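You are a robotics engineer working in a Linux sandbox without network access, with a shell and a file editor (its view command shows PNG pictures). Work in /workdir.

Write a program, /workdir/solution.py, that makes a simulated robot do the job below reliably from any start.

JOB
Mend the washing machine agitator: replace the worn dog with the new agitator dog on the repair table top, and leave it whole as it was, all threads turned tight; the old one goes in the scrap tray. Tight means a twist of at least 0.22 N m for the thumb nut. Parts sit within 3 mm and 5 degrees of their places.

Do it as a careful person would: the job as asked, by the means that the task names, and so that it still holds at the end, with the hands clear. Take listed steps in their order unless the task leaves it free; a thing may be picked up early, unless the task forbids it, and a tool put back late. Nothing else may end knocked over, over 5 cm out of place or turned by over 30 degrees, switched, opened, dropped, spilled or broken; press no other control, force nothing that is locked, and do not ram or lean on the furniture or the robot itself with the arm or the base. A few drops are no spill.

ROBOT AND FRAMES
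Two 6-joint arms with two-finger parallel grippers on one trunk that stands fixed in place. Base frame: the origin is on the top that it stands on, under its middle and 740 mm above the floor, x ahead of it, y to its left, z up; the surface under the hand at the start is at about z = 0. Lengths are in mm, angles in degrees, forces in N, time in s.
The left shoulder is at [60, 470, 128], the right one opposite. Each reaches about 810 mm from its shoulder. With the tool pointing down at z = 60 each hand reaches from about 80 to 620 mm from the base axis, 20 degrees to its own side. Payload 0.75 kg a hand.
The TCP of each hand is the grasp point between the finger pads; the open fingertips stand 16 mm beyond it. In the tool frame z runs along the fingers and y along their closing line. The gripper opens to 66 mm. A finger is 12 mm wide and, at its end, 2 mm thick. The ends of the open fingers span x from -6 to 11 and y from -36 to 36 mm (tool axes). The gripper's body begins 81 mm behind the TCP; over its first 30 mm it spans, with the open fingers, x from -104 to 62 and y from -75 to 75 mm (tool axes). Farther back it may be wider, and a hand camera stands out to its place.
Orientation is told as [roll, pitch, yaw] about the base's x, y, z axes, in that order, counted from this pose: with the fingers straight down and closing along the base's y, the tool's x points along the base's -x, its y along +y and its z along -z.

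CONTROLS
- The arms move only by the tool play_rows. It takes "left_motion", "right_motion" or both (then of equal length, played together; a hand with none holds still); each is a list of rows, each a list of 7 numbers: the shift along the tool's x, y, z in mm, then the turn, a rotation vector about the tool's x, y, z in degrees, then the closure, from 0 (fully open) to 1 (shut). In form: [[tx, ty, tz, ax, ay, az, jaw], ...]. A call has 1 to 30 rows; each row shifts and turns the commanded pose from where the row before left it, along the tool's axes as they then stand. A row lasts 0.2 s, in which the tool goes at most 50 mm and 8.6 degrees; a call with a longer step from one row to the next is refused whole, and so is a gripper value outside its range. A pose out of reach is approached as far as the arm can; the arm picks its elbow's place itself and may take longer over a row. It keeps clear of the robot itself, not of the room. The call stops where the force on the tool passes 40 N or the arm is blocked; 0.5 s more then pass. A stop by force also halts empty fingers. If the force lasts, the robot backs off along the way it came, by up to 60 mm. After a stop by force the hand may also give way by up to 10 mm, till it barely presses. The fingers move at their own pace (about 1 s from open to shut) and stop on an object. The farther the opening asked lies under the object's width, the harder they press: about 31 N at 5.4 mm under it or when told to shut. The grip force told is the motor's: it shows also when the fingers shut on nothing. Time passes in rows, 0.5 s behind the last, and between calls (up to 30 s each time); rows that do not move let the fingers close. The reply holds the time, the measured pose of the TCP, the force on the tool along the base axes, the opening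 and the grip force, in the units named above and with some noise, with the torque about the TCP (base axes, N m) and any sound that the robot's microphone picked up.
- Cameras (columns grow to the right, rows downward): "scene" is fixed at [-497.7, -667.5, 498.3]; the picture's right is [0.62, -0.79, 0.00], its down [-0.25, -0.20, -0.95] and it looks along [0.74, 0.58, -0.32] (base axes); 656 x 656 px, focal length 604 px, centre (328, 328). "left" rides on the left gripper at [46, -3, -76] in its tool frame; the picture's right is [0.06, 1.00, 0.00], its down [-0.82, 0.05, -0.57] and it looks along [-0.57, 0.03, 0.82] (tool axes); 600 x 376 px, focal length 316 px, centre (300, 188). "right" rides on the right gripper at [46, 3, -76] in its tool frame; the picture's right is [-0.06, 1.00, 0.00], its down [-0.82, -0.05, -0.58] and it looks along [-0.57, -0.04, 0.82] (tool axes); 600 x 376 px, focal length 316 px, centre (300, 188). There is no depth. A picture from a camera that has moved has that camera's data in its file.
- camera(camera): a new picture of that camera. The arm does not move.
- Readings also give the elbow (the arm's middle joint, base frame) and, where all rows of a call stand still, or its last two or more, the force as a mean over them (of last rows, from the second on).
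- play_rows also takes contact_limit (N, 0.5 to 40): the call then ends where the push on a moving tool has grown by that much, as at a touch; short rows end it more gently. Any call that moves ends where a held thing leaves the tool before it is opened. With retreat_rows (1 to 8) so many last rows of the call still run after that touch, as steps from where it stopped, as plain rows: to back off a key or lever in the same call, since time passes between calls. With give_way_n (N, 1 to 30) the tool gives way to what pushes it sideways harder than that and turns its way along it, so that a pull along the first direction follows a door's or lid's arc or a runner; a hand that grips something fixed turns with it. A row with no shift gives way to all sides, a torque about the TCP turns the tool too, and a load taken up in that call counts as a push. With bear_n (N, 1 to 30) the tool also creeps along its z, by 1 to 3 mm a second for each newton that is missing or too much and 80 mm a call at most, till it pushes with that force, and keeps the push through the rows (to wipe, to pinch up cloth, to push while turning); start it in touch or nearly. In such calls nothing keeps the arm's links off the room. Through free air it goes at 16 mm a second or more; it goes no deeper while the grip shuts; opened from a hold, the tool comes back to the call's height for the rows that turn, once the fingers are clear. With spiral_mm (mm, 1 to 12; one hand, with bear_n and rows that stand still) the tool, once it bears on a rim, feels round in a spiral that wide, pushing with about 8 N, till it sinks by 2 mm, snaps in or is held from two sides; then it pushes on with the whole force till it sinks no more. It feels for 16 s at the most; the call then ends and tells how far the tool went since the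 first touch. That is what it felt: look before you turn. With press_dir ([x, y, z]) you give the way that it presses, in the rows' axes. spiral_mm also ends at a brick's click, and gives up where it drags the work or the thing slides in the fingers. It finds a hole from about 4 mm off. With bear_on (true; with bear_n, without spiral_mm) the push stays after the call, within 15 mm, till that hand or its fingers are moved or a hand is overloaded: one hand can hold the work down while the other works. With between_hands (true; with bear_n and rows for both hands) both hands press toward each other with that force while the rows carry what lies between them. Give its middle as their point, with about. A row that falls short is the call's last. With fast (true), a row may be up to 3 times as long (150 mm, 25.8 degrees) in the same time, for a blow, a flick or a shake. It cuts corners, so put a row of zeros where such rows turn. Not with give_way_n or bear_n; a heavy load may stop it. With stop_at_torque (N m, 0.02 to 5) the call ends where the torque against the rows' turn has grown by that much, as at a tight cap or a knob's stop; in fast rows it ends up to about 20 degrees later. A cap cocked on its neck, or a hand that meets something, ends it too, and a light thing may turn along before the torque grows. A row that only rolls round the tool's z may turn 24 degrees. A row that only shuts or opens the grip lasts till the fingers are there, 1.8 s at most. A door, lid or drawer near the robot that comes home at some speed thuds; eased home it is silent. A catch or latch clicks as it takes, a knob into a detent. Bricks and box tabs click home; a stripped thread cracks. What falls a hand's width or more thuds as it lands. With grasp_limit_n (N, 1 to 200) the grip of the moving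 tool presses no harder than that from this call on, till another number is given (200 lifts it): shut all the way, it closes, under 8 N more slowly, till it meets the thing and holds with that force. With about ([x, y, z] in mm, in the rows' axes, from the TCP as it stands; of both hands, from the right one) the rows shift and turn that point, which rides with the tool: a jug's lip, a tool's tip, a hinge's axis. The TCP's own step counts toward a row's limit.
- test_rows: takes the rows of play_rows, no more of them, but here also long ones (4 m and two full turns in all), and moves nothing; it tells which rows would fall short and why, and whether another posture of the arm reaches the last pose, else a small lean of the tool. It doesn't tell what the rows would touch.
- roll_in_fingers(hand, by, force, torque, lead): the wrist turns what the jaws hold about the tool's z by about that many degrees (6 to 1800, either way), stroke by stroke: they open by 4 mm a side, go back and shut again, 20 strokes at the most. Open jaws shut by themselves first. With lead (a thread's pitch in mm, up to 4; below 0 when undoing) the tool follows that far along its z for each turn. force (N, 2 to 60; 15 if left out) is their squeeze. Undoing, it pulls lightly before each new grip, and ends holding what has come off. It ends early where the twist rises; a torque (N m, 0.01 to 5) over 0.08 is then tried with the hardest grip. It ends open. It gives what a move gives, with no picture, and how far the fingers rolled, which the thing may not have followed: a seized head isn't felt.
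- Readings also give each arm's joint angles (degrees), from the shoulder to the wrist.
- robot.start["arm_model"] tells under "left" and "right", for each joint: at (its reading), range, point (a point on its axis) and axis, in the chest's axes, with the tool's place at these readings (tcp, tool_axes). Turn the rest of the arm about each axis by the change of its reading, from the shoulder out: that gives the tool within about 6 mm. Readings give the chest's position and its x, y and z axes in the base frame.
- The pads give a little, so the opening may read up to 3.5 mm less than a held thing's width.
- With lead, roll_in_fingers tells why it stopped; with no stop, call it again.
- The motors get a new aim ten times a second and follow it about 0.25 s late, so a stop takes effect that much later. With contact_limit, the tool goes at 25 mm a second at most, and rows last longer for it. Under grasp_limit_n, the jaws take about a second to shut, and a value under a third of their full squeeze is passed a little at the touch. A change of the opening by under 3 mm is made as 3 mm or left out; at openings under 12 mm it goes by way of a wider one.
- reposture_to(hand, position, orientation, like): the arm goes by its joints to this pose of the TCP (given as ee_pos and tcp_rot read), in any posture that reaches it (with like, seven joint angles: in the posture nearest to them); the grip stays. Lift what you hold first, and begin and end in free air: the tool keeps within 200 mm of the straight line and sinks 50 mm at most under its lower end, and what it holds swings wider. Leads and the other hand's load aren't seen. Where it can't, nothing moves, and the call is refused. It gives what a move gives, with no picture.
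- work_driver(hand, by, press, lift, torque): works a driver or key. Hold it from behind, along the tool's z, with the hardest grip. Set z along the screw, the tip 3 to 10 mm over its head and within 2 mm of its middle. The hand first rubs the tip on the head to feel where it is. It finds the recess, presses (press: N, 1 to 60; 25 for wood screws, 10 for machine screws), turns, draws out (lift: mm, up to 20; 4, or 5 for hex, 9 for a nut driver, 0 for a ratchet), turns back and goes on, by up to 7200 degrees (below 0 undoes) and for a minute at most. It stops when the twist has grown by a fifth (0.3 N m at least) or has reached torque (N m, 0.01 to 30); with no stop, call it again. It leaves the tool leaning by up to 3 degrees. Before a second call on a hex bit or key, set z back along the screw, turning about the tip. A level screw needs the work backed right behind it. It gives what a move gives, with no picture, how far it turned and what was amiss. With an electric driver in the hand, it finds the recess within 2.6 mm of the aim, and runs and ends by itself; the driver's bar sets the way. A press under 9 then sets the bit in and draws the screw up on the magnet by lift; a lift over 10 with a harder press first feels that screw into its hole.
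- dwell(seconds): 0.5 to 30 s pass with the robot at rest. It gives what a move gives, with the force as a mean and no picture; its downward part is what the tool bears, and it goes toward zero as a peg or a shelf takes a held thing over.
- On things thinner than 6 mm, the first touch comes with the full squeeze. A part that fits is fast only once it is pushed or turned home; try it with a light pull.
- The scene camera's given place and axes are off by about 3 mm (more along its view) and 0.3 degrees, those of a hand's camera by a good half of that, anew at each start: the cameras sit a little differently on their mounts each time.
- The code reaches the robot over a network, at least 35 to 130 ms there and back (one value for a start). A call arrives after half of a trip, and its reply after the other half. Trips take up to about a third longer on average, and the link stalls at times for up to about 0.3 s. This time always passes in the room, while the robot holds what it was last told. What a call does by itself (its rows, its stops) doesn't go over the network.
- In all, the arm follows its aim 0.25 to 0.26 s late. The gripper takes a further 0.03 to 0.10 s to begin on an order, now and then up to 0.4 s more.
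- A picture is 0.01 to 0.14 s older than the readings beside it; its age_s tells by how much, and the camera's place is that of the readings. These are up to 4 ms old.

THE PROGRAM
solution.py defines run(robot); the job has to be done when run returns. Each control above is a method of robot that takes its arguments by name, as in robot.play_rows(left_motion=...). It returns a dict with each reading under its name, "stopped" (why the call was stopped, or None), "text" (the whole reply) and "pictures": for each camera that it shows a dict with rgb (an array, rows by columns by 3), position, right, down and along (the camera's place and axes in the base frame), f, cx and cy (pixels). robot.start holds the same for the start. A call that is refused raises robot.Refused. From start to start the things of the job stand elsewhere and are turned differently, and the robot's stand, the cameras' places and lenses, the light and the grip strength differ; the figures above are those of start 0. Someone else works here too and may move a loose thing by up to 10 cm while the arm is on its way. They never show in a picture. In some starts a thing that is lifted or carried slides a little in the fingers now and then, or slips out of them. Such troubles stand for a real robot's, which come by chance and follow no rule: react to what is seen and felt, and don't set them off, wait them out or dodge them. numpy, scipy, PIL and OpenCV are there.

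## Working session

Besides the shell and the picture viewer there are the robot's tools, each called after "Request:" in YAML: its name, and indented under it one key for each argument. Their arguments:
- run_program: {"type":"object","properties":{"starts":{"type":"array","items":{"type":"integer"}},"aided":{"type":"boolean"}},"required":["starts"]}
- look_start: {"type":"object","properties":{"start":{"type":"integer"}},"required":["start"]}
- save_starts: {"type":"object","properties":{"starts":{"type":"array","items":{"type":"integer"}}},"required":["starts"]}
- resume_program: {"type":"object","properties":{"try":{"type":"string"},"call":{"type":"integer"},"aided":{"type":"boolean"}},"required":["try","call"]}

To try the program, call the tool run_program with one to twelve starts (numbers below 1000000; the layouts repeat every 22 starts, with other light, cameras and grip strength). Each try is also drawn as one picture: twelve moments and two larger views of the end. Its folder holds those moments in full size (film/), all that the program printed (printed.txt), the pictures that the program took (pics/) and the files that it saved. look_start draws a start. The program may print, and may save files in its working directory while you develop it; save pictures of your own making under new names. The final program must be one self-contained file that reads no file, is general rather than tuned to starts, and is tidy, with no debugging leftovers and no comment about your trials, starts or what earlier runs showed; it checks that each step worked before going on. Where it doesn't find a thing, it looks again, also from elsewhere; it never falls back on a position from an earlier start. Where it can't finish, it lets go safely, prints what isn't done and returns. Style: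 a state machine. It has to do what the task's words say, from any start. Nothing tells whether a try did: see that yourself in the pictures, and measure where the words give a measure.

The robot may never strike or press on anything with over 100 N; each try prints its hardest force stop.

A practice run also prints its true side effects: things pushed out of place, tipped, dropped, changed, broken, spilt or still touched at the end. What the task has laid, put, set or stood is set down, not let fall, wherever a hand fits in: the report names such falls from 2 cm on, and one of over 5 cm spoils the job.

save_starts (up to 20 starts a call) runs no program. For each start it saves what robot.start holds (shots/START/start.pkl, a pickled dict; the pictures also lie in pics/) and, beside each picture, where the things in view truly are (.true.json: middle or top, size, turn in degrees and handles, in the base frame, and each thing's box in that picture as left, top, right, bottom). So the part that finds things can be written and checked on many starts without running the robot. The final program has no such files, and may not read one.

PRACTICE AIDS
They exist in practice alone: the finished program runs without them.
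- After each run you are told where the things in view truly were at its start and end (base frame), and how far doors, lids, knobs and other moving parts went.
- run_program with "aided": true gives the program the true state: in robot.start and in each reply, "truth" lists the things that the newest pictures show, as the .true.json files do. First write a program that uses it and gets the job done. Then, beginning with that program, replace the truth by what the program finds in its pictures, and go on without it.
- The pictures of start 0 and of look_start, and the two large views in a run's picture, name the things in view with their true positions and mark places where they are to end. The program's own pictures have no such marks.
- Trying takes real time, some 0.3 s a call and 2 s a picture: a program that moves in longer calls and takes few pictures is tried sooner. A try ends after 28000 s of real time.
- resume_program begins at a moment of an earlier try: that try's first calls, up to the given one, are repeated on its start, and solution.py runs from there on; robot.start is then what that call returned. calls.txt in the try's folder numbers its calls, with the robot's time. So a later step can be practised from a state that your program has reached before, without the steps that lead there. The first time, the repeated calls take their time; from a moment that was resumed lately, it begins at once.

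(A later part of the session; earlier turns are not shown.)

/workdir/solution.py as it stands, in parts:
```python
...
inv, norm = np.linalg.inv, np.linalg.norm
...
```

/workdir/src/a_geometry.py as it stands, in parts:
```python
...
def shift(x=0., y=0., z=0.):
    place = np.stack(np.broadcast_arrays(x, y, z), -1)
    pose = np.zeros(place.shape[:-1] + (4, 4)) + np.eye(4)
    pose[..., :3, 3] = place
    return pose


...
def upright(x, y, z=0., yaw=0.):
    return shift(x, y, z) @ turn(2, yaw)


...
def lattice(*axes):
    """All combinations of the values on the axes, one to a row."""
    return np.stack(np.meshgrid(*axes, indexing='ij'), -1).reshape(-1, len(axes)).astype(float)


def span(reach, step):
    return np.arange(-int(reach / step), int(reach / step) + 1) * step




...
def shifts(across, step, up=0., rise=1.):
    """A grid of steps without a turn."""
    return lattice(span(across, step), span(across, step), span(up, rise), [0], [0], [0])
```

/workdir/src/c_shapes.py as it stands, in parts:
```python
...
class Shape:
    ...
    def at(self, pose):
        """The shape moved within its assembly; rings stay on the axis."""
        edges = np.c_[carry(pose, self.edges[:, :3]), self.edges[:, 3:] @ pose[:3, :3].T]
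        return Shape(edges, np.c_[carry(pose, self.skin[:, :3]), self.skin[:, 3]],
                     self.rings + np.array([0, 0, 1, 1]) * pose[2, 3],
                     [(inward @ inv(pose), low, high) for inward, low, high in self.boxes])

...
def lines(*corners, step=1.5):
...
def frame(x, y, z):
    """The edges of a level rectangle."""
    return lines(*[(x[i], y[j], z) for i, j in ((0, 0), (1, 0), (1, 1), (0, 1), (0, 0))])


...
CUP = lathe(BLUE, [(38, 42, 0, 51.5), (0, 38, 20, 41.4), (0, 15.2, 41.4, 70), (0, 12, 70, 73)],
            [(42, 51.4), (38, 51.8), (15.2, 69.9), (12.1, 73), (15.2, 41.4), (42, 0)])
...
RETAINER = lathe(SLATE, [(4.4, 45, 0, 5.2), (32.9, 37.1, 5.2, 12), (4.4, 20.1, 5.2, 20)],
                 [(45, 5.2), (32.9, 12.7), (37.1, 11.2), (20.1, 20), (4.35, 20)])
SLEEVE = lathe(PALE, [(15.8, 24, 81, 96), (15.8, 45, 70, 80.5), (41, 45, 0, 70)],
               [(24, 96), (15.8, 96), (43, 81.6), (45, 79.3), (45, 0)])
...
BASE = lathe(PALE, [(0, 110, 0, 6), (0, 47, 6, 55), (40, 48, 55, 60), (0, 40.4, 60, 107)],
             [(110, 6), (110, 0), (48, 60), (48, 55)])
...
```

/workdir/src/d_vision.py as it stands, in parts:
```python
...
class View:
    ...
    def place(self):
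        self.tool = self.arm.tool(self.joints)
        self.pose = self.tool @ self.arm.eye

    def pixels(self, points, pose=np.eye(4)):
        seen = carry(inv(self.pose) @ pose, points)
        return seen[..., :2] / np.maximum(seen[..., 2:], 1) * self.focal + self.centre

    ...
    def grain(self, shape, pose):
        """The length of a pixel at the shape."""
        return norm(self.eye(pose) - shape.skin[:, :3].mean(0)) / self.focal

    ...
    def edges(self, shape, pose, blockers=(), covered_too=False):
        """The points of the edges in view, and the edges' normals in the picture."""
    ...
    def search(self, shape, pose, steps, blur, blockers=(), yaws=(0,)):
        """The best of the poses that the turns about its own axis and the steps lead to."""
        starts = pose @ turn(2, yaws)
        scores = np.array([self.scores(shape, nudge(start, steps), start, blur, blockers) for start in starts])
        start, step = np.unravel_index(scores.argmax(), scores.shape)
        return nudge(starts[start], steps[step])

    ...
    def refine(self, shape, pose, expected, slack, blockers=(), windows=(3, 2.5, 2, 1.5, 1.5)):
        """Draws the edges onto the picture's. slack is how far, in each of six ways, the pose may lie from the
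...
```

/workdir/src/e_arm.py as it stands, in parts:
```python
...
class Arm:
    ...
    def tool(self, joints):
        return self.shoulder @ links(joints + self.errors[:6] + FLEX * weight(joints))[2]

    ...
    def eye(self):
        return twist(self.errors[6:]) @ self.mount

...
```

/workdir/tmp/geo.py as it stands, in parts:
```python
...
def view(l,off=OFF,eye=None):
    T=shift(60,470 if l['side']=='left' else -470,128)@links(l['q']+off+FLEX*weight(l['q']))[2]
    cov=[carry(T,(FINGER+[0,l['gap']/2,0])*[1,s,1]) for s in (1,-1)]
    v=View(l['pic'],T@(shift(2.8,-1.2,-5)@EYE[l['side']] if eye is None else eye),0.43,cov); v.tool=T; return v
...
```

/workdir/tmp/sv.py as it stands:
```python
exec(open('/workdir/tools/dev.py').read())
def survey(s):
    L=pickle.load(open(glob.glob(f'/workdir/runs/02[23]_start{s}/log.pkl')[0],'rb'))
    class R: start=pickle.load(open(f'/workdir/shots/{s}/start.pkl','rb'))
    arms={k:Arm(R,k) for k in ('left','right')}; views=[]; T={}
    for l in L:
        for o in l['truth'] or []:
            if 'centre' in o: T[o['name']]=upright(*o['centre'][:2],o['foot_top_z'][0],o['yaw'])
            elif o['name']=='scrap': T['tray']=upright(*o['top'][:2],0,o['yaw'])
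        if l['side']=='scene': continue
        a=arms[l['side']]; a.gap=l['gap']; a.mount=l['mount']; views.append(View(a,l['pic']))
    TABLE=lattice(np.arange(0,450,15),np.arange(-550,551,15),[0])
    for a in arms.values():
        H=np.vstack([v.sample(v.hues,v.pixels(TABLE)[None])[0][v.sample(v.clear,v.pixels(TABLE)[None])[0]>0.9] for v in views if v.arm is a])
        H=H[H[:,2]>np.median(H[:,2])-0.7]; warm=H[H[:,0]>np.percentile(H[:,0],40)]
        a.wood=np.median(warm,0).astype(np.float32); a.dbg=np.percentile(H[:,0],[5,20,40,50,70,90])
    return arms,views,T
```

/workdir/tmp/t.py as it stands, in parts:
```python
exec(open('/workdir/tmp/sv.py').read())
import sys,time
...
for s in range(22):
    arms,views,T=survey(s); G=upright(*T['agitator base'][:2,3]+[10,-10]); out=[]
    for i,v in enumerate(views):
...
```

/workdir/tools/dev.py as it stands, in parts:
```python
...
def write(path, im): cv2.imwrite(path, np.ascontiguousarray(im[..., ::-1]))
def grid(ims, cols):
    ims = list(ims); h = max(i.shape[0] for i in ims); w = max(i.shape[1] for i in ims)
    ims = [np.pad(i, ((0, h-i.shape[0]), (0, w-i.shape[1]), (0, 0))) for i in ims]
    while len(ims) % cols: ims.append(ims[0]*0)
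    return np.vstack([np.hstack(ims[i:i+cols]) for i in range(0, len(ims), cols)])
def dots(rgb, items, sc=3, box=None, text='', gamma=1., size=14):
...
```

View /workdir/tmp/m.png

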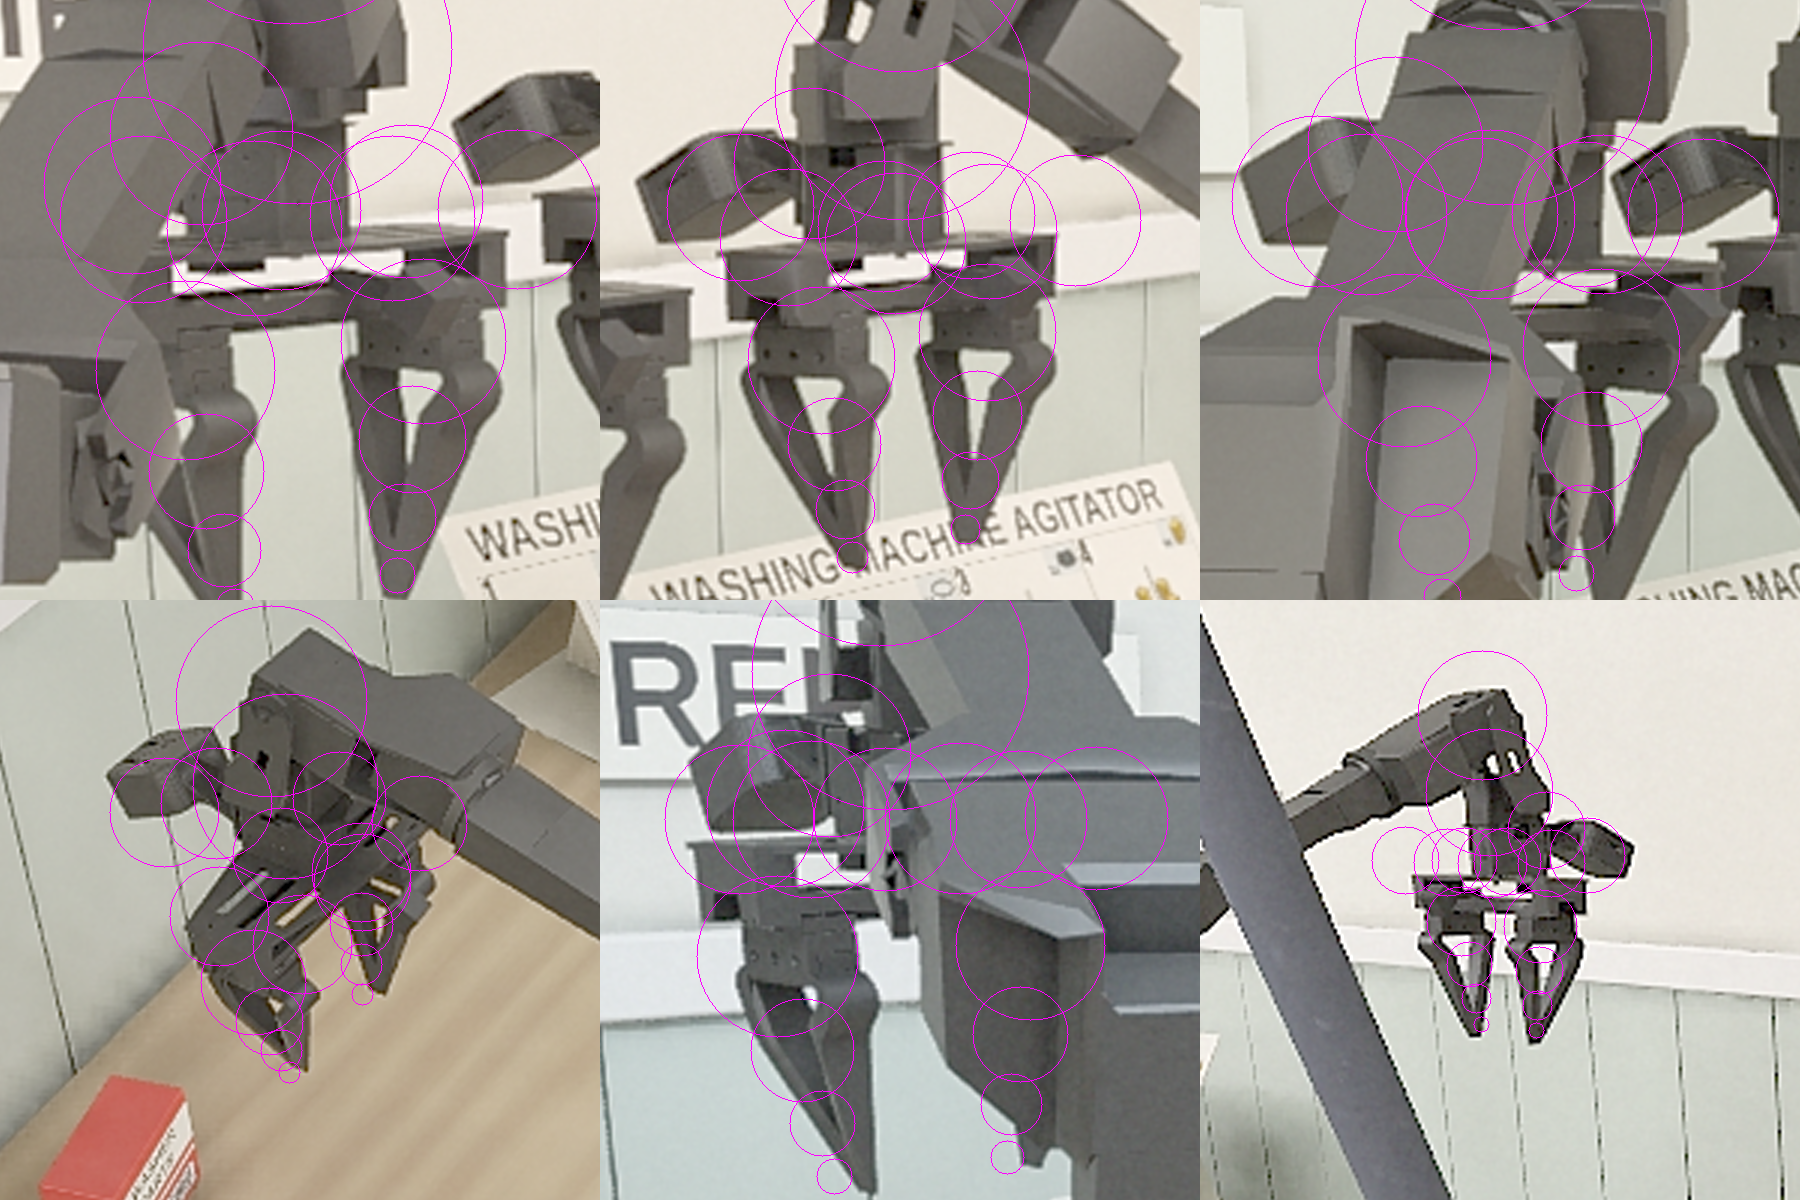

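```bash
cd /workdir && cat > tmp/cal.py <<'EOF'
exec(open('/workdir/tmp/sv.py').read())
exec(open('/workdir/src/f_calibration.py').read())
AG=BASE+SLEEVE.at(shift(z=60))+RETAINER.at(shift(z=156))+CUP.at(shift(z=161))
def calibrated(s,verbose=False):
    arms,views,T=survey(s); G=upright(*T['agitator base'][:2,3]+[10,-10])
    C=Calibration(list(arms.values()),AG); C.stands.append(G); out=[]
    for v in sorted(views,key=lambda v:-len(v.edges(AG,G)[0])):
        n=len(C.sightings); C.add(v); out.append(len(C.sightings)-n)
    for v in views: v.place()
    if verbose: print(s,out,(C.stands[0]-T['agitator base'])[:2,3],*[a.errors for a in arms.values()],sep=' ')
    return arms,views,T,C
if __name__=='__main__':
    E={}
    for s in range(22):
        arms,views,T,C=calibrated(s,True); E[s]={k:a.errors for k,a in arms.items()}
    pickle.dump(E,open('tmp/errors.pkl','wb'))
EOF
cat > src/f_calibration.py <<'EOF'
# ---------------------------------------------------------------- calibration

Sighting = collections.namedtuple('Sighting', 'arm joints seen stand weight')
LIKELY_ERRORS = np.array([1.5, 1.5, 1.5, 1.5, 1.5, 2.5, 1.5, 1.5, 3, 0.2, 0.2, 0.2])


class Calibration:
    """Learns the errors of joints and cameras from pictures of a round shape that stands upright on the table."""

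    def __init__(self, arms, shape):
        self.arms, self.shape = arms, shape
        self.stands, self.sightings = [], []

    def add(self, view):
        """Takes in a picture of the shape at its latest stand; tells whether it showed the shape well."""
        view.place()
        stand, slack = self.stands[-1], (80, 80, 40, 5, 5, 1)
        if len(view.edges(self.shape, stand)[0]) < 400:
            return False
        guesses = [stand, view.search(self.shape, stand, shifts(80, 8, 40, 20), 5)]
        for reach, tilt, blur in ((12, 6, 3), (5, 2, 1.5)):
            across, tilts = span(reach, reach / 2), span(tilt, tilt / 2)
            steps = lattice(across, across, across * 2, tilts, tilts, [0])
            steps[:, :3] += np.cross([0, 0, 150], np.radians(steps[:, 3:]))
            guesses[1] = view.search(self.shape, guesses[1], steps, blur)
        guesses.append(view.search(self.shape, stand, shifts(6, 1.5, 6, 2), 1))
        fit = max((view.refine(self.shape, guess, stand, slack, windows=(4, 3, 2.5, 2, 1.5, 1.5))
                   for guess in guesses), key=lambda fit: fit.edges)
        if fit.edges < 0.58 or fit.colour < 0.15:
            return False
        blur = 0.3 + 0.4 * view.grain(self.shape, stand)
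        doubt = inv(fit.information[:5, :5] + np.eye(5) / 900) * 4 + np.diag([blur, blur, blur, 0.15, 0.15]) ** 2
        self.sightings.append(Sighting(view.arm, view.joints, inv(view.pose) @ fit.pose, len(self.stands) - 1,
                                       np.linalg.cholesky(inv(doubt)).T))
        self.solve()
        return True

    def misses(self, unknowns):
        stands, misses = unknowns[24:].reshape(-1, 2), []
        for arm, errors in zip(self.arms, unknowns[:24].reshape(2, 12)):
            arm.errors = errors
            misses.append(errors / LIKELY_ERRORS)
            own = [sighting[1:] for sighting in self.sightings if sighting.arm is arm]
            if own:
                joints, seen, stand, weights = map(np.array, zip(*own))
                poses = arm.tool(joints) @ arm.eye @ seen
                miss = np.c_[poses[:, :2, 3] - stands[stand], poses[:, 2, 3], np.degrees(poses[:, 1::-1, 2]) * [-1, 1]]
                misses.append((weights @ miss[..., None]).ravel())
        return np.concatenate(misses)

    def solve(self):
        unknowns = np.concatenate([arm.errors for arm in self.arms] + [stand[:2, 3] for stand in self.stands])
        for loss in ('soft_l1', 'cauchy'):
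            unknowns = least_squares(self.misses, unknowns, loss=loss, f_scale=2.5, max_nfev=25).x
        self.misses(unknowns)
        self.stands = [upright(*place) for place in unknowns[24:].reshape(-1, 2)]
EOF
time python3 tmp/cal.py
```

```text
0 [1, 1, 1, 1, 1, 1, 0, 0, 0, 0, 0, 0, 0, 0] [ 9.72 -3.81] [ 0.26  0.06  0.38 -0.25 -0.21 -3.28 -0.01  0.76  0.68 -0.02  0.03 -0.02] [-0.38 -0.22 -0.22 -0.88 -0.54 -0.78  2.5   0.32 -0.1   0.12 -0.04 -0.  ]
1 [1, 1, 1, 1, 0, 1, 0, 0, 0, 0, 0, 0, 0, 0] [-7.88 -3.34] [-0.25 -0.06 -0.41  0.57  1.52  1.12  0.67 -1.32 -2.79  0.15 -0.12  0.01] [ 1.19  1.07 -0.02 -0.25 -0.91  1.93 -0.3  -0.22  0.39  0.    0.02  0.01]
2 [1, 1, 1, 1, 1, 0, 0, 0, 0, 0, 0, 0, 0, 0] [-3.36 -2.01] [-0.47  0.35  0.33 -2.23  0.2   0.44 -0.06  0.01  0.1  -0.   -0.03  0.  ] [-0.08  0.4   0.2  -2.19  1.48 -1.62  0.44  0.75 -0.93 -0.11 -0.03 -0.01]
3 [0, 1, 1, 1, 0, 0, 0, 0, 0, 0, 0, 0, 0, 0] [2.   9.18] [-0.17 -0.1   0.33  5.46  0.83 -2.44 -0.2   0.63 -0.31 -0.01 -0.06 -0.01] [-0.35  0.64  0.36  3.03  0.54  1.25 -0.02 -0.06 -0.29 -0.01 -0.04  0.01]
4 [1, 1, 1, 1, 1, 0, 0, 0, 0, 0, 0, 0, 0, 0] [ 9.35 -0.15] [ 1.44  0.11  0.66  2.98 -0.04  0.64  0.26 -0.15  0.77 -0.    0.02  0.  ] [-0.12 -0.03  0.15 -3.47 -1.97  0.33  0.28 -0.74  1.55  0.11 -0.11  0.  ]
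5 [1, 1, 1, 1, 1, 0, 0, 0, 0, 0, 0, 0, 0, 0] [-3.8   0.42] [ 1.26  0.39  0.09  2.09 -2.23 -1.39  0.11  0.    1.46 -0.03  0.02 -0.01] [ 0.34  0.05  0.49 -0.71  0.4  -1.23  0.32  0.15  0.08  0.02 -0.05 -0.01]
6 [1, 1, 1, 0, 1, 0, 1, 1, 1, 0, 0, 0, 0, 0] [4.22 2.87] [-1.27  0.32 -0.53  3.13 -1.02 -2.69  1.46  1.13  0.04 -0.08 -0.04 -0.01] [ 0.08  0.36  0.06 -0.45 -0.55  2.25  0.24 -0.36  0.12 -0.07 -0.    0.01]
7 [1, 0, 1, 1, 1, 1, 1, 0, 0, 0, 0, 0, 0, 0] [5.84 1.9 ] [ 1.22  0.09 -0.12 -1.14 -0.52  0.13  1.36  0.32  0.87  0.02  0.01  0.  ] [-1.21 -1.13  0.4  -1.92  1.09 -0.78  0.41 -0.12 -0.    0.01  0.01 -0.  ]
8 [1, 1, 1, 1, 1, 1, 0, 0, 0, 0, 0, 0, 0, 0] [6.92 3.04] [-0.36  0.4  -0.68  0.03 -1.78 -3.76  1.71  1.    0.3  -0.18 -0.07 -0.02] [-0.34  0.48 -0.8   0.66 -1.95  3.24  0.37 -0.55  0.58 -0.11 -0.    0.02]
9 [1, 1, 1, 1, 1, 1, 0, 0, 0, 0, 0, 0, 0, 0] [5.6  1.71] [ 0.26 -0.14 -0.69 -0.56 -0.93  1.81  0.49 -0.32  0.33  0.19 -0.02  0.01] [-0.62 -0.08  0.04  0.83  0.25 -1.89  2.09  0.48 -0.32 -0.04 -0.1  -0.01]
10 [1, 1, 1, 1, 1, 1, 1, 0, 0, 0, 0, 0, 0, 0] [8.66 1.64] [ 0.23  0.37 -0.49  1.33 -1.33  2.8   2.27 -0.78  0.33  0.04 -0.15  0.02] [-0.89  0.12  0.46  1.42  0.93  0.64  0.14 -0.07 -0.25 -0.03 -0.01  0.  ]
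11 [1, 1, 1, 1, 1, 0, 0, 0, 0, 0, 0, 0, 0, 0] [ 5.96 -0.11] [-0.14  0.18 -0.39  2.37 -1.04  1.22  2.16  0.17  0.11  0.04  0.07  0.01] [-0.64 -0.62 -0.25  2.96  0.05 -0.59  0.15  0.09 -0.2   0.01 -0.04 -0.  ]
12 [1, 1, 1, 1, 1, 1, 1, 1, 0, 0, 0, 0, 0, 0] [0.25 2.39] [ 0.34 -0.01  0.16  0.55  0.4   0.24  0.21  0.18 -0.23 -0.07 -0.05  0.  ] [-0.75 -0.24 -0.05  2.73 -0.89 -0.01 -0.16 -0.08  0.71 -0.02 -0.16 -0.  ]
13 [1, 1, 1, 1, 1, 0, 0, 0, 0, 0, 0, 0, 0, 0] [-15.12   7.27] [-0.85  0.45  0.19  0.72 -1.17  0.3  -0.13  0.04  1.   -0.01  0.02  0.  ] [-0.15  0.02  0.35  4.9   1.9   0.38  2.79  0.16 -1.51 -0.15  0.03  0.  ]
14 [1, 1, 1, 1, 1, 0, 0, 0, 0, 0, 0, 0, 0, 0] [-0.98  3.06] [-0.14  0.04  0.02  1.49  0.64 -1.55 -0.05  2.38 -0.15 -0.07 -0.09 -0.01] [-1.36 -0.51  0.43  0.05  1.27 -2.27  0.34  0.24 -0.29 -0.01 -0.02 -0.01]
15 [1, 1, 1, 1, 1, 1, 0, 0, 0, 0, 0, 0, 0, 0] [1.39 0.38] [-0.3   0.16 -0.03  2.24  0.74  0.33  0.17 -0.11 -0.77  0.03  0.    0.  ] [ 0.15 -0.03 -0.08 -1.24 -0.14  2.63  1.42 -0.86 -0.32 -0.1   0.    0.01]
16 [1, 1, 1, 1, 1, 1, 0, 0, 0, 0, 0, 0, 0, 0] [-5.97 -0.13] [ 0.13  0.05 -0.21  0.31  1.86  0.04  0.32 -0.08 -2.07 -0.11 -0.11  0.  ] [ 0.6   0.38 -0.13  1.16 -0.82 -0.12  0.41 -0.32  0.6  -0.08  0.01 -0.  ]
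17 [1, 1, 1, 1, 1, 0, 0, 0, 0, 0, 0, 0, 0, 0] [-4.89 -7.32] [ 0.02 -0.35 -0.04 -7.28 -2.06  0.77  1.56 -0.31  0.96  0.11 -0.14  0.  ] [ 0.08  0.39  0.36  1.35  0.34 -0.02 -0.02 -0.01 -0.   -0.   -0.02 -0.  ]
18 [1, 1, 1, 1, 1, 1, 0, 0, 0, 0, 0, 0, 0, 0] [-19.52  10.26] [-0.43 -0.36  0.29  3.05  0.48  1.34  0.65  0.33  0.1  -0.04  0.04  0.01] [-0.9   0.03 -0.02  7.    2.3   0.3   0.21  0.   -1.61  0.   -0.16  0.  ]
19 [1, 1, 1, 1, 1, 1, 1, 1, 0, 0, 0, 0, 0, 0] [6.68 2.16] [-1.22  0.21 -0.58  1.76 -1.47  0.77  0.33  0.58  0.57 -0.    0.03  0.  ] [-1.6   0.    0.27  2.08 -0.75 -2.11  0.58  1.07  0.5  -0.05  0.   -0.01]
20 [1, 1, 1, 1, 1, 1, 0, 0, 0, 0, 0, 0, 0, 0] [-5.82 -2.2 ] [ 0.08  0.07  0.11 -1.75  0.66 -3.39  2.24  0.69 -1.08 -0.08 -0.08 -0.02] [ 0.97  0.5   0.11  0.3  -1.24 -0.86 -0.99 -0.01  0.98  0.01 -0.06 -0.01]
21 [0, 1, 0, 0, 0, 0, 0, 0, 0, 0, 0, 0, 0, 0] [-19.05   9.31] [ 0.    0.04 -0.01 -4.25 -0.65  0.05  0.01 -0.    0.46 -0.02 -0.03  0.  ] [-0.  0.  0.  0.  0. -0. -0. -0.  0. -0. -0.  0.]
real	1m30.356s
user	1m27.906s
sys	0m3.742s
```

```bash
cd /workdir && python3 - <<'EOF'
s=open('src/f_calibration.py').read()
s=s.replace("[1.5, 1.5, 1.5, 1.5, 1.5, 2.5, 1.5, 1.5, 3, 0.2, 0.2, 0.2]","[1, 1, 1, 3, 1.5, 2.5, 1.5, 1.5, 3, 0.2, 0.2, 0.2]")
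old=s[s.index("        guesses = [stand, view.search"):s.index("        if fit.edges < 0.58")]
new='''        far = stand
        for reach, step, tilt, blur in ((80, 10, 6, 5), (14, 7, 3, 3), (6, 3, 1.5, 1.5)):
            across, tilts = span(reach, step), span(tilt * 1.0, tilt) if step == 10 else span(tilt * 2, tilt)
            steps = lattice(across, across, across[::8] / 3 if step == 10 else across * 2, tilts, tilts, [0])
            steps[:, :3] += np.cross([0, 0, 150], np.radians(steps[:, 3:]))
            far = view.search(self.shape, far, steps, blur)
        near = view.search(self.shape, stand, shifts(6, 1.5, 6, 2), 1)
        fit = max((view.refine(self.shape, guess, stand, slack, windows=(5, 4, 3, 3, 2, 1.5, 1.5))
                   for guess in (far, near)), key=lambda fit: fit.edges)
'''
new='''        far = stand
        for across, up, tilts, blur in ((span(80, 10), span(25, 25), span(6, 6), 5),
                                        (span(14, 7), span(24, 12), span(6, 3), 3),
                                        (span(6, 3), span(10, 5), span(3, 1.5), 1.5)):
            steps = lattice(across, across, up, tilts, tilts, [0])
            steps[:, :3] += np.cross([0, 0, 150], np.radians(steps[:, 3:]))
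            far = view.search(self.shape, far, steps, blur)
        near = view.search(self.shape, stand, shifts(6, 1.5, 6, 2), 1)
        fit = max((view.refine(self.shape, guess, stand, slack, windows=(5, 4, 3, 3, 2, 1.5, 1.5))
                   for guess in (far, near)), key=lambda fit: fit.edges)
'''
s=s.replace(old,new); open('src/f_calibration.py','w').write(s)
EOF
time python3 tmp/cal.py | cut -c1-75
cat > tmp/t.py <<'EOF'
exec(open('/workdir/tmp/sv.py').read())
E=pickle.load(open('tmp/errors.pkl','rb')); ims=[]
LEAF=lines((-210,-96,0),(210,-96,0),(210,38,265),(-210,38,265),(-210,-96,0),step=10)+lines((-210,-96,0),(-210,96,0),(210,96,0),(210,-96,0),step=10)
TRAY=frame((-65,65),(-50,50),22)+frame((-55,55),(-40,40),4)
for s,idx in ((12,(4,9,10,2)),(15,(4,9,10,3)),(20,(4,3,11,2))):
    arms,views,T=survey(s)
    for k,a in arms.items(): a.errors=E[s][k]
    for i in idx:
        v=views[i]; v.place()
        ims.append(dots(v.rgb,[(v.pixels(S.edges[:,:3],T[n]),(255,0,255)) for S,n in ((LEAF,'leaflet'),(TRAY,'tray'))],1,None,f'{s}/{i}',size=14))
write('tmp/m.png',grid(ims,3))
EOF
python3 tmp/t.py
```

```text
0 [1, 1, 1, 1, 1, 1, 0, 0, 0, 0, 0, 0, 0, 0] [ 8.6  -3.42] [ 0.19  0.08  0.
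1 [1, 1, 1, 1, 0, 1, 0, 0, 0, 0, 0, 0, 0, 0] [-6.81 -3.63] [-0.06 -0.05 -0.
2 [1, 1, 1, 1, 1, 0, 0, 0, 0, 0, 0, 0, 0, 0] [-3.15 -2.02] [-0.27  0.36  0.
3 [0, 0, 1, 0, 0, 0, 0, 0, 0, 0, 0, 0, 0, 0] [-13.22   0.87] [0. 0. 0. 0. 0
4 [1, 1, 1, 1, 1, 0, 0, 0, 0, 0, 0, 0, 0, 0] [9.16 0.2 ] [ 0.7   0.06  0.27
5 [1, 1, 1, 1, 1, 0, 0, 0, 0, 0, 0, 0, 0, 0] [-2.88  0.53] [ 0.59  0.09 -0.
6 [1, 1, 1, 0, 1, 0, 1, 1, 1, 0, 0, 0, 0, 0] [5.26 3.65] [-1.06  0.25 -0.36
7 [1, 0, 1, 1, 1, 1, 1, 0, 0, 0, 0, 0, 0, 0] [2.99 0.2 ] [ 0.52  0.07 -0.08
8 [1, 1, 1, 1, 1, 1, 0, 0, 0, 0, 0, 0, 0, 0] [7.23 3.4 ] [-0.25  0.29 -0.48
9 [1, 1, 1, 1, 1, 1, 0, 0, 0, 0, 0, 0, 0, 0] [3.3  2.25] [ 0.24 -0.29 -0.47
10 [1, 1, 1, 1, 1, 1, 1, 0, 0, 0, 0, 0, 0, 0] [8.17 1.81] [ 0.17  0.29 -0.3
11 [0, 0, 1, 1, 1, 0, 0, 0, 0, 0, 0, 0, 0, 0] [5.61 1.29] [-0.12 -0.09 -0.1
12 [1, 1, 1, 1, 1, 1, 1, 1, 0, 0, 0, 0, 0, 0] [-1.93  2.72] [ 0.21 -0.04  0
13 [1, 1, 1, 1, 1, 0, 0, 0, 0, 0, 0, 0, 0, 0] [-15.05   7.97] [-0.6   0.41 
14 [1, 1, 1, 1, 1, 0, 0, 0, 0, 0, 0, 0, 0, 0] [-0.95  3.76] [-0.09  0.02  0
15 [1, 1, 1, 1, 1, 1, 0, 0, 0, 0, 0, 0, 0, 0] [1.98 0.56] [-0.26  0.16 -0.0
16 [1, 1, 1, 1, 1, 1, 0, 0, 0, 0, 0, 0, 0, 0] [-6.46 -1.64] [-0.09  0.09 -0
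17 [1, 1, 1, 1, 1, 0, 0, 0, 0, 0, 0, 0, 0, 0] [-4.94 -7.22] [ 0.01 -0.32 -0
18 [1, 1, 1, 1, 1, 1, 0, 0, 0, 0, 0, 0, 0, 0] [-21.89  11.35] [-0.33 -0.27 
19 [1, 1, 1, 1, 1, 1, 1, 1, 0, 0, 0, 0, 0, 0] [5.28 3.88] [-1.    0.04 -0.3
20 [1, 1, 1, 1, 1, 1, 0, 0, 0, 0, 0, 0, 0, 0] [-5.66 -2.77] [ 0.07  0.1   0
21 [0, 1, 0, 0, 0, 0, 0, 0, 0, 0, 0, 0, 0, 0] [-20.41   8.83] [ 0.    0.09 
real	1m40.189s
user	1m38.293s
sys	0m4.794s
```

View /workdir/tmp/m.png

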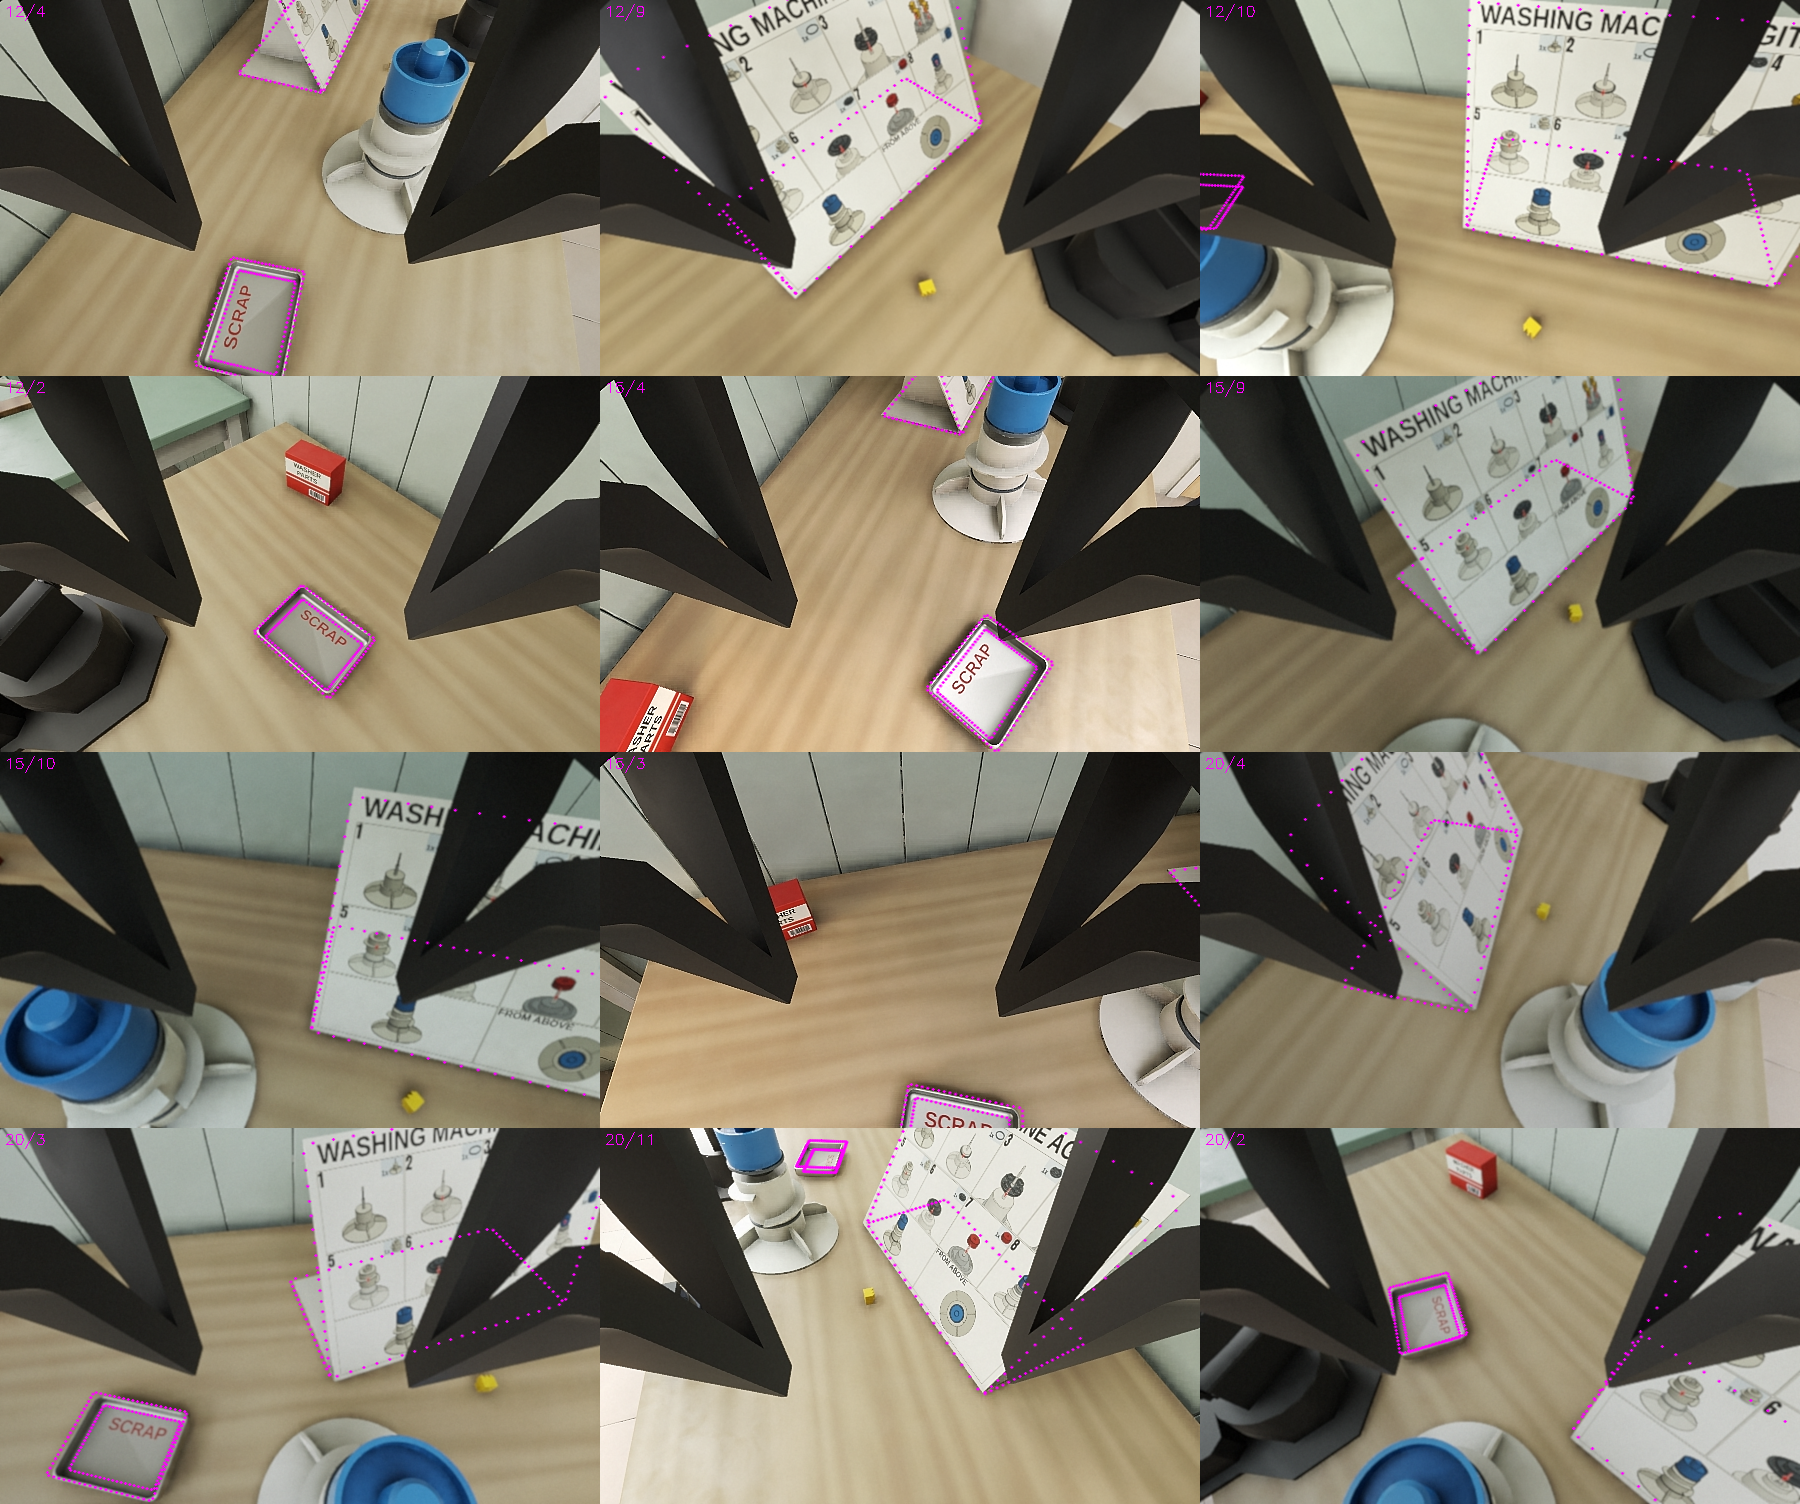

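```bash
cd /workdir && ls && wc -l src/* && cat src/a_geometry.py src/b_kinematics.py
```

```text
__pycache__
pics
runs
shots
solution.py
src
start0
tmp
tools
  109 src/a_geometry.py
   43 src/b_kinematics.py
  125 src/c_shapes.py
  161 src/d_vision.py
  154 src/e_arm.py
   57 src/f_calibration.py
  649 total
"""Replace the worn dog of a washing machine agitator.

The arms calibrate themselves on the agitator, slide it to where a hand can work straight down on it, take it
apart, change the dog, put it together and slide it back. Lengths are in mm and angles in degrees.
"""
import collections
import functools
import itertools

import cv2
import numpy as np
from scipy.optimize import least_squares
from scipy.spatial.transform import Rotation

inv, norm = np.linalg.inv, np.linalg.norm


class Failure(Exception):
    """The job cannot go on."""


class Blocked(Failure):
    """An arm cannot get where it is to go."""


class Lost(Failure):
    """The part is not, or no longer properly, in the fingers."""


# ---------------------------------------------------------------- poses (4 x 4 matrices, or stacks of them)

def shift(x=0., y=0., z=0.):
    place = np.stack(np.broadcast_arrays(x, y, z), -1)
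    pose = np.zeros(place.shape[:-1] + (4, 4)) + np.eye(4)
    pose[..., :3, 3] = place
    return pose


def turn(axis, angle):
    angle, i, j = np.radians(angle), (axis + 1) % 3, (axis + 2) % 3
    pose = np.zeros(np.shape(angle) + (4, 4)) + np.eye(4)
    pose[..., i, i] = pose[..., j, j] = np.cos(angle)
    pose[..., j, i], pose[..., i, j] = np.sin(angle), -np.sin(angle)
    return pose


def twist(step):
    """The pose made of a shift and a rotation vector."""
    step = np.array(step, float)
    pose = shift(step[..., 0], step[..., 1], step[..., 2])
    pose[..., :3, :3] = Rotation.from_rotvec(step[..., 3:], degrees=True).as_matrix()
    return pose


def untwist(pose):
    return np.concatenate([pose[..., :3, 3], Rotation.from_matrix(pose[..., :3, :3]).as_rotvec(degrees=True)], -1)


def nudge(pose, step):
    """The pose shifted along the base axes and turned about its own origin."""
    moved = twist(step) @ pose
    moved[..., :3, 3] = pose[:3, 3] + np.asarray(step)[..., :3]
    return moved


def offset(pose, origin):
    """The step that nudges origin onto pose."""
    return np.concatenate([(pose - origin)[..., :3, 3], untwist(pose @ inv(origin))[..., 3:]], -1)


def carry(pose, points):
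    return np.asarray(points) @ np.swapaxes(pose[..., :3, :3], -1, -2) + pose[..., None, :3, 3]


def upright(x, y, z=0., yaw=0.):
    return shift(x, y, z) @ turn(2, yaw)


def yaw_of(pose):
    return np.degrees(np.arctan2(-pose[..., 0, 1], pose[..., 1, 1]))


def tilt_of(pose):
    return np.degrees(np.arccos(np.clip(pose[..., 2, 2], -1, 1)))


def apart(pose, other):
    return norm(pose[..., :2, 3] - other[..., :2, 3], axis=-1)


def lattice(*axes):
    """All combinations of the values on the axes, one to a row."""
    return np.stack(np.meshgrid(*axes, indexing='ij'), -1).reshape(-1, len(axes)).astype(float)


def span(reach, step):
    return np.arange(-int(reach / step), int(reach / step) + 1) * step




def spread(rows, count):
    """At most count of the rows, evenly picked."""
    return rows[np.linspace(0, len(rows) - 1, min(len(rows), count)).astype(int)]


def shifts(across, step, up=0., rise=1.):
    """A grid of steps without a turn."""
    return lattice(span(across, step), span(across, step), span(up, rise), [0], [0], [0])
# ---------------------------------------------------------------- arm kinematics, counted from the shoulder

UPPER_ARM, FOREARM, HAND = np.array([59.5, 0, 300]), 300., 199.7
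DOWN = np.diag([-1., 1, -1, 1])


def links(joints):
    """The poses of elbow, wrist and tool."""
    q = np.moveaxis(np.asarray(joints), -1, 0)
    elbow = turn(2, q[0]) @ turn(1, q[1]) @ shift(*UPPER_ARM) @ turn(1, q[2])
    wrist = elbow @ shift(z=FOREARM) @ turn(2, q[3]) @ turn(1, q[4])
    return elbow, wrist, wrist @ turn(2, q[5]) @ shift(z=HAND)


def posture(tool):
    """The joint angles, elbow up, for a pose of the tool; not a number where it is out of reach."""
    wrist = tool[..., :3, 3] - HAND * tool[..., :3, 2]
    upper, reach = norm(UPPER_ARM), norm(wrist, axis=-1)
    slope = np.arctan2(np.hypot(wrist[..., 0], wrist[..., 1]), wrist[..., 2])
    with np.errstate(invalid='ignore'):
        at_shoulder = np.arccos((upper ** 2 + reach ** 2 - FOREARM ** 2) / (2 * upper * reach))
        at_wrist = np.arccos((FOREARM ** 2 + reach ** 2 - upper ** 2) / (2 * FOREARM * reach))
    q1 = np.arctan2(wrist[..., 1], wrist[..., 0])
    q2 = slope - at_shoulder - np.arctan2(UPPER_ARM[0], UPPER_ARM[2])
    rest = turn(1, -np.degrees(slope + at_wrist)) @ turn(2, -np.degrees(q1)) @ tool
    q4 = np.arctan2(rest[..., 1, 2], rest[..., 0, 2])
    q5 = np.arccos(np.clip(rest[..., 2, 2], -1, 1))
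    q6 = np.arctan2(rest[..., 2, 1], -rest[..., 2, 0])
    return np.degrees(np.stack([q1, q2, slope + at_wrist - q2, q4, q5, q6], -1))


def weight(joints):
    """The torque (N m) of the arm's own weight on each joint."""
    elbow, wrist, tool = links(joints)
    at_elbow, at_wrist = elbow[..., :3, 3], wrist[..., :3, 3]
    hand = 0.7 * ((tool @ [-8, 0, -105, 1])[..., :3] - at_wrist) + 5.64 * wrist[..., :3, 2]
    forearm = hand + 1.32 * (at_wrist - at_elbow)
    loads = [(elbow, 1, forearm + 2.14 * at_elbow), (elbow, 1, forearm), (elbow, 2, hand), (wrist, 1, hand),
             (tool, 2, hand)]
    torques = [9.81e-3 * np.cross(lever, link[..., :3, axis])[..., 2] for link, axis, lever in loads]
    return np.stack([np.zeros_like(torques[0]), *torques], -1)
```

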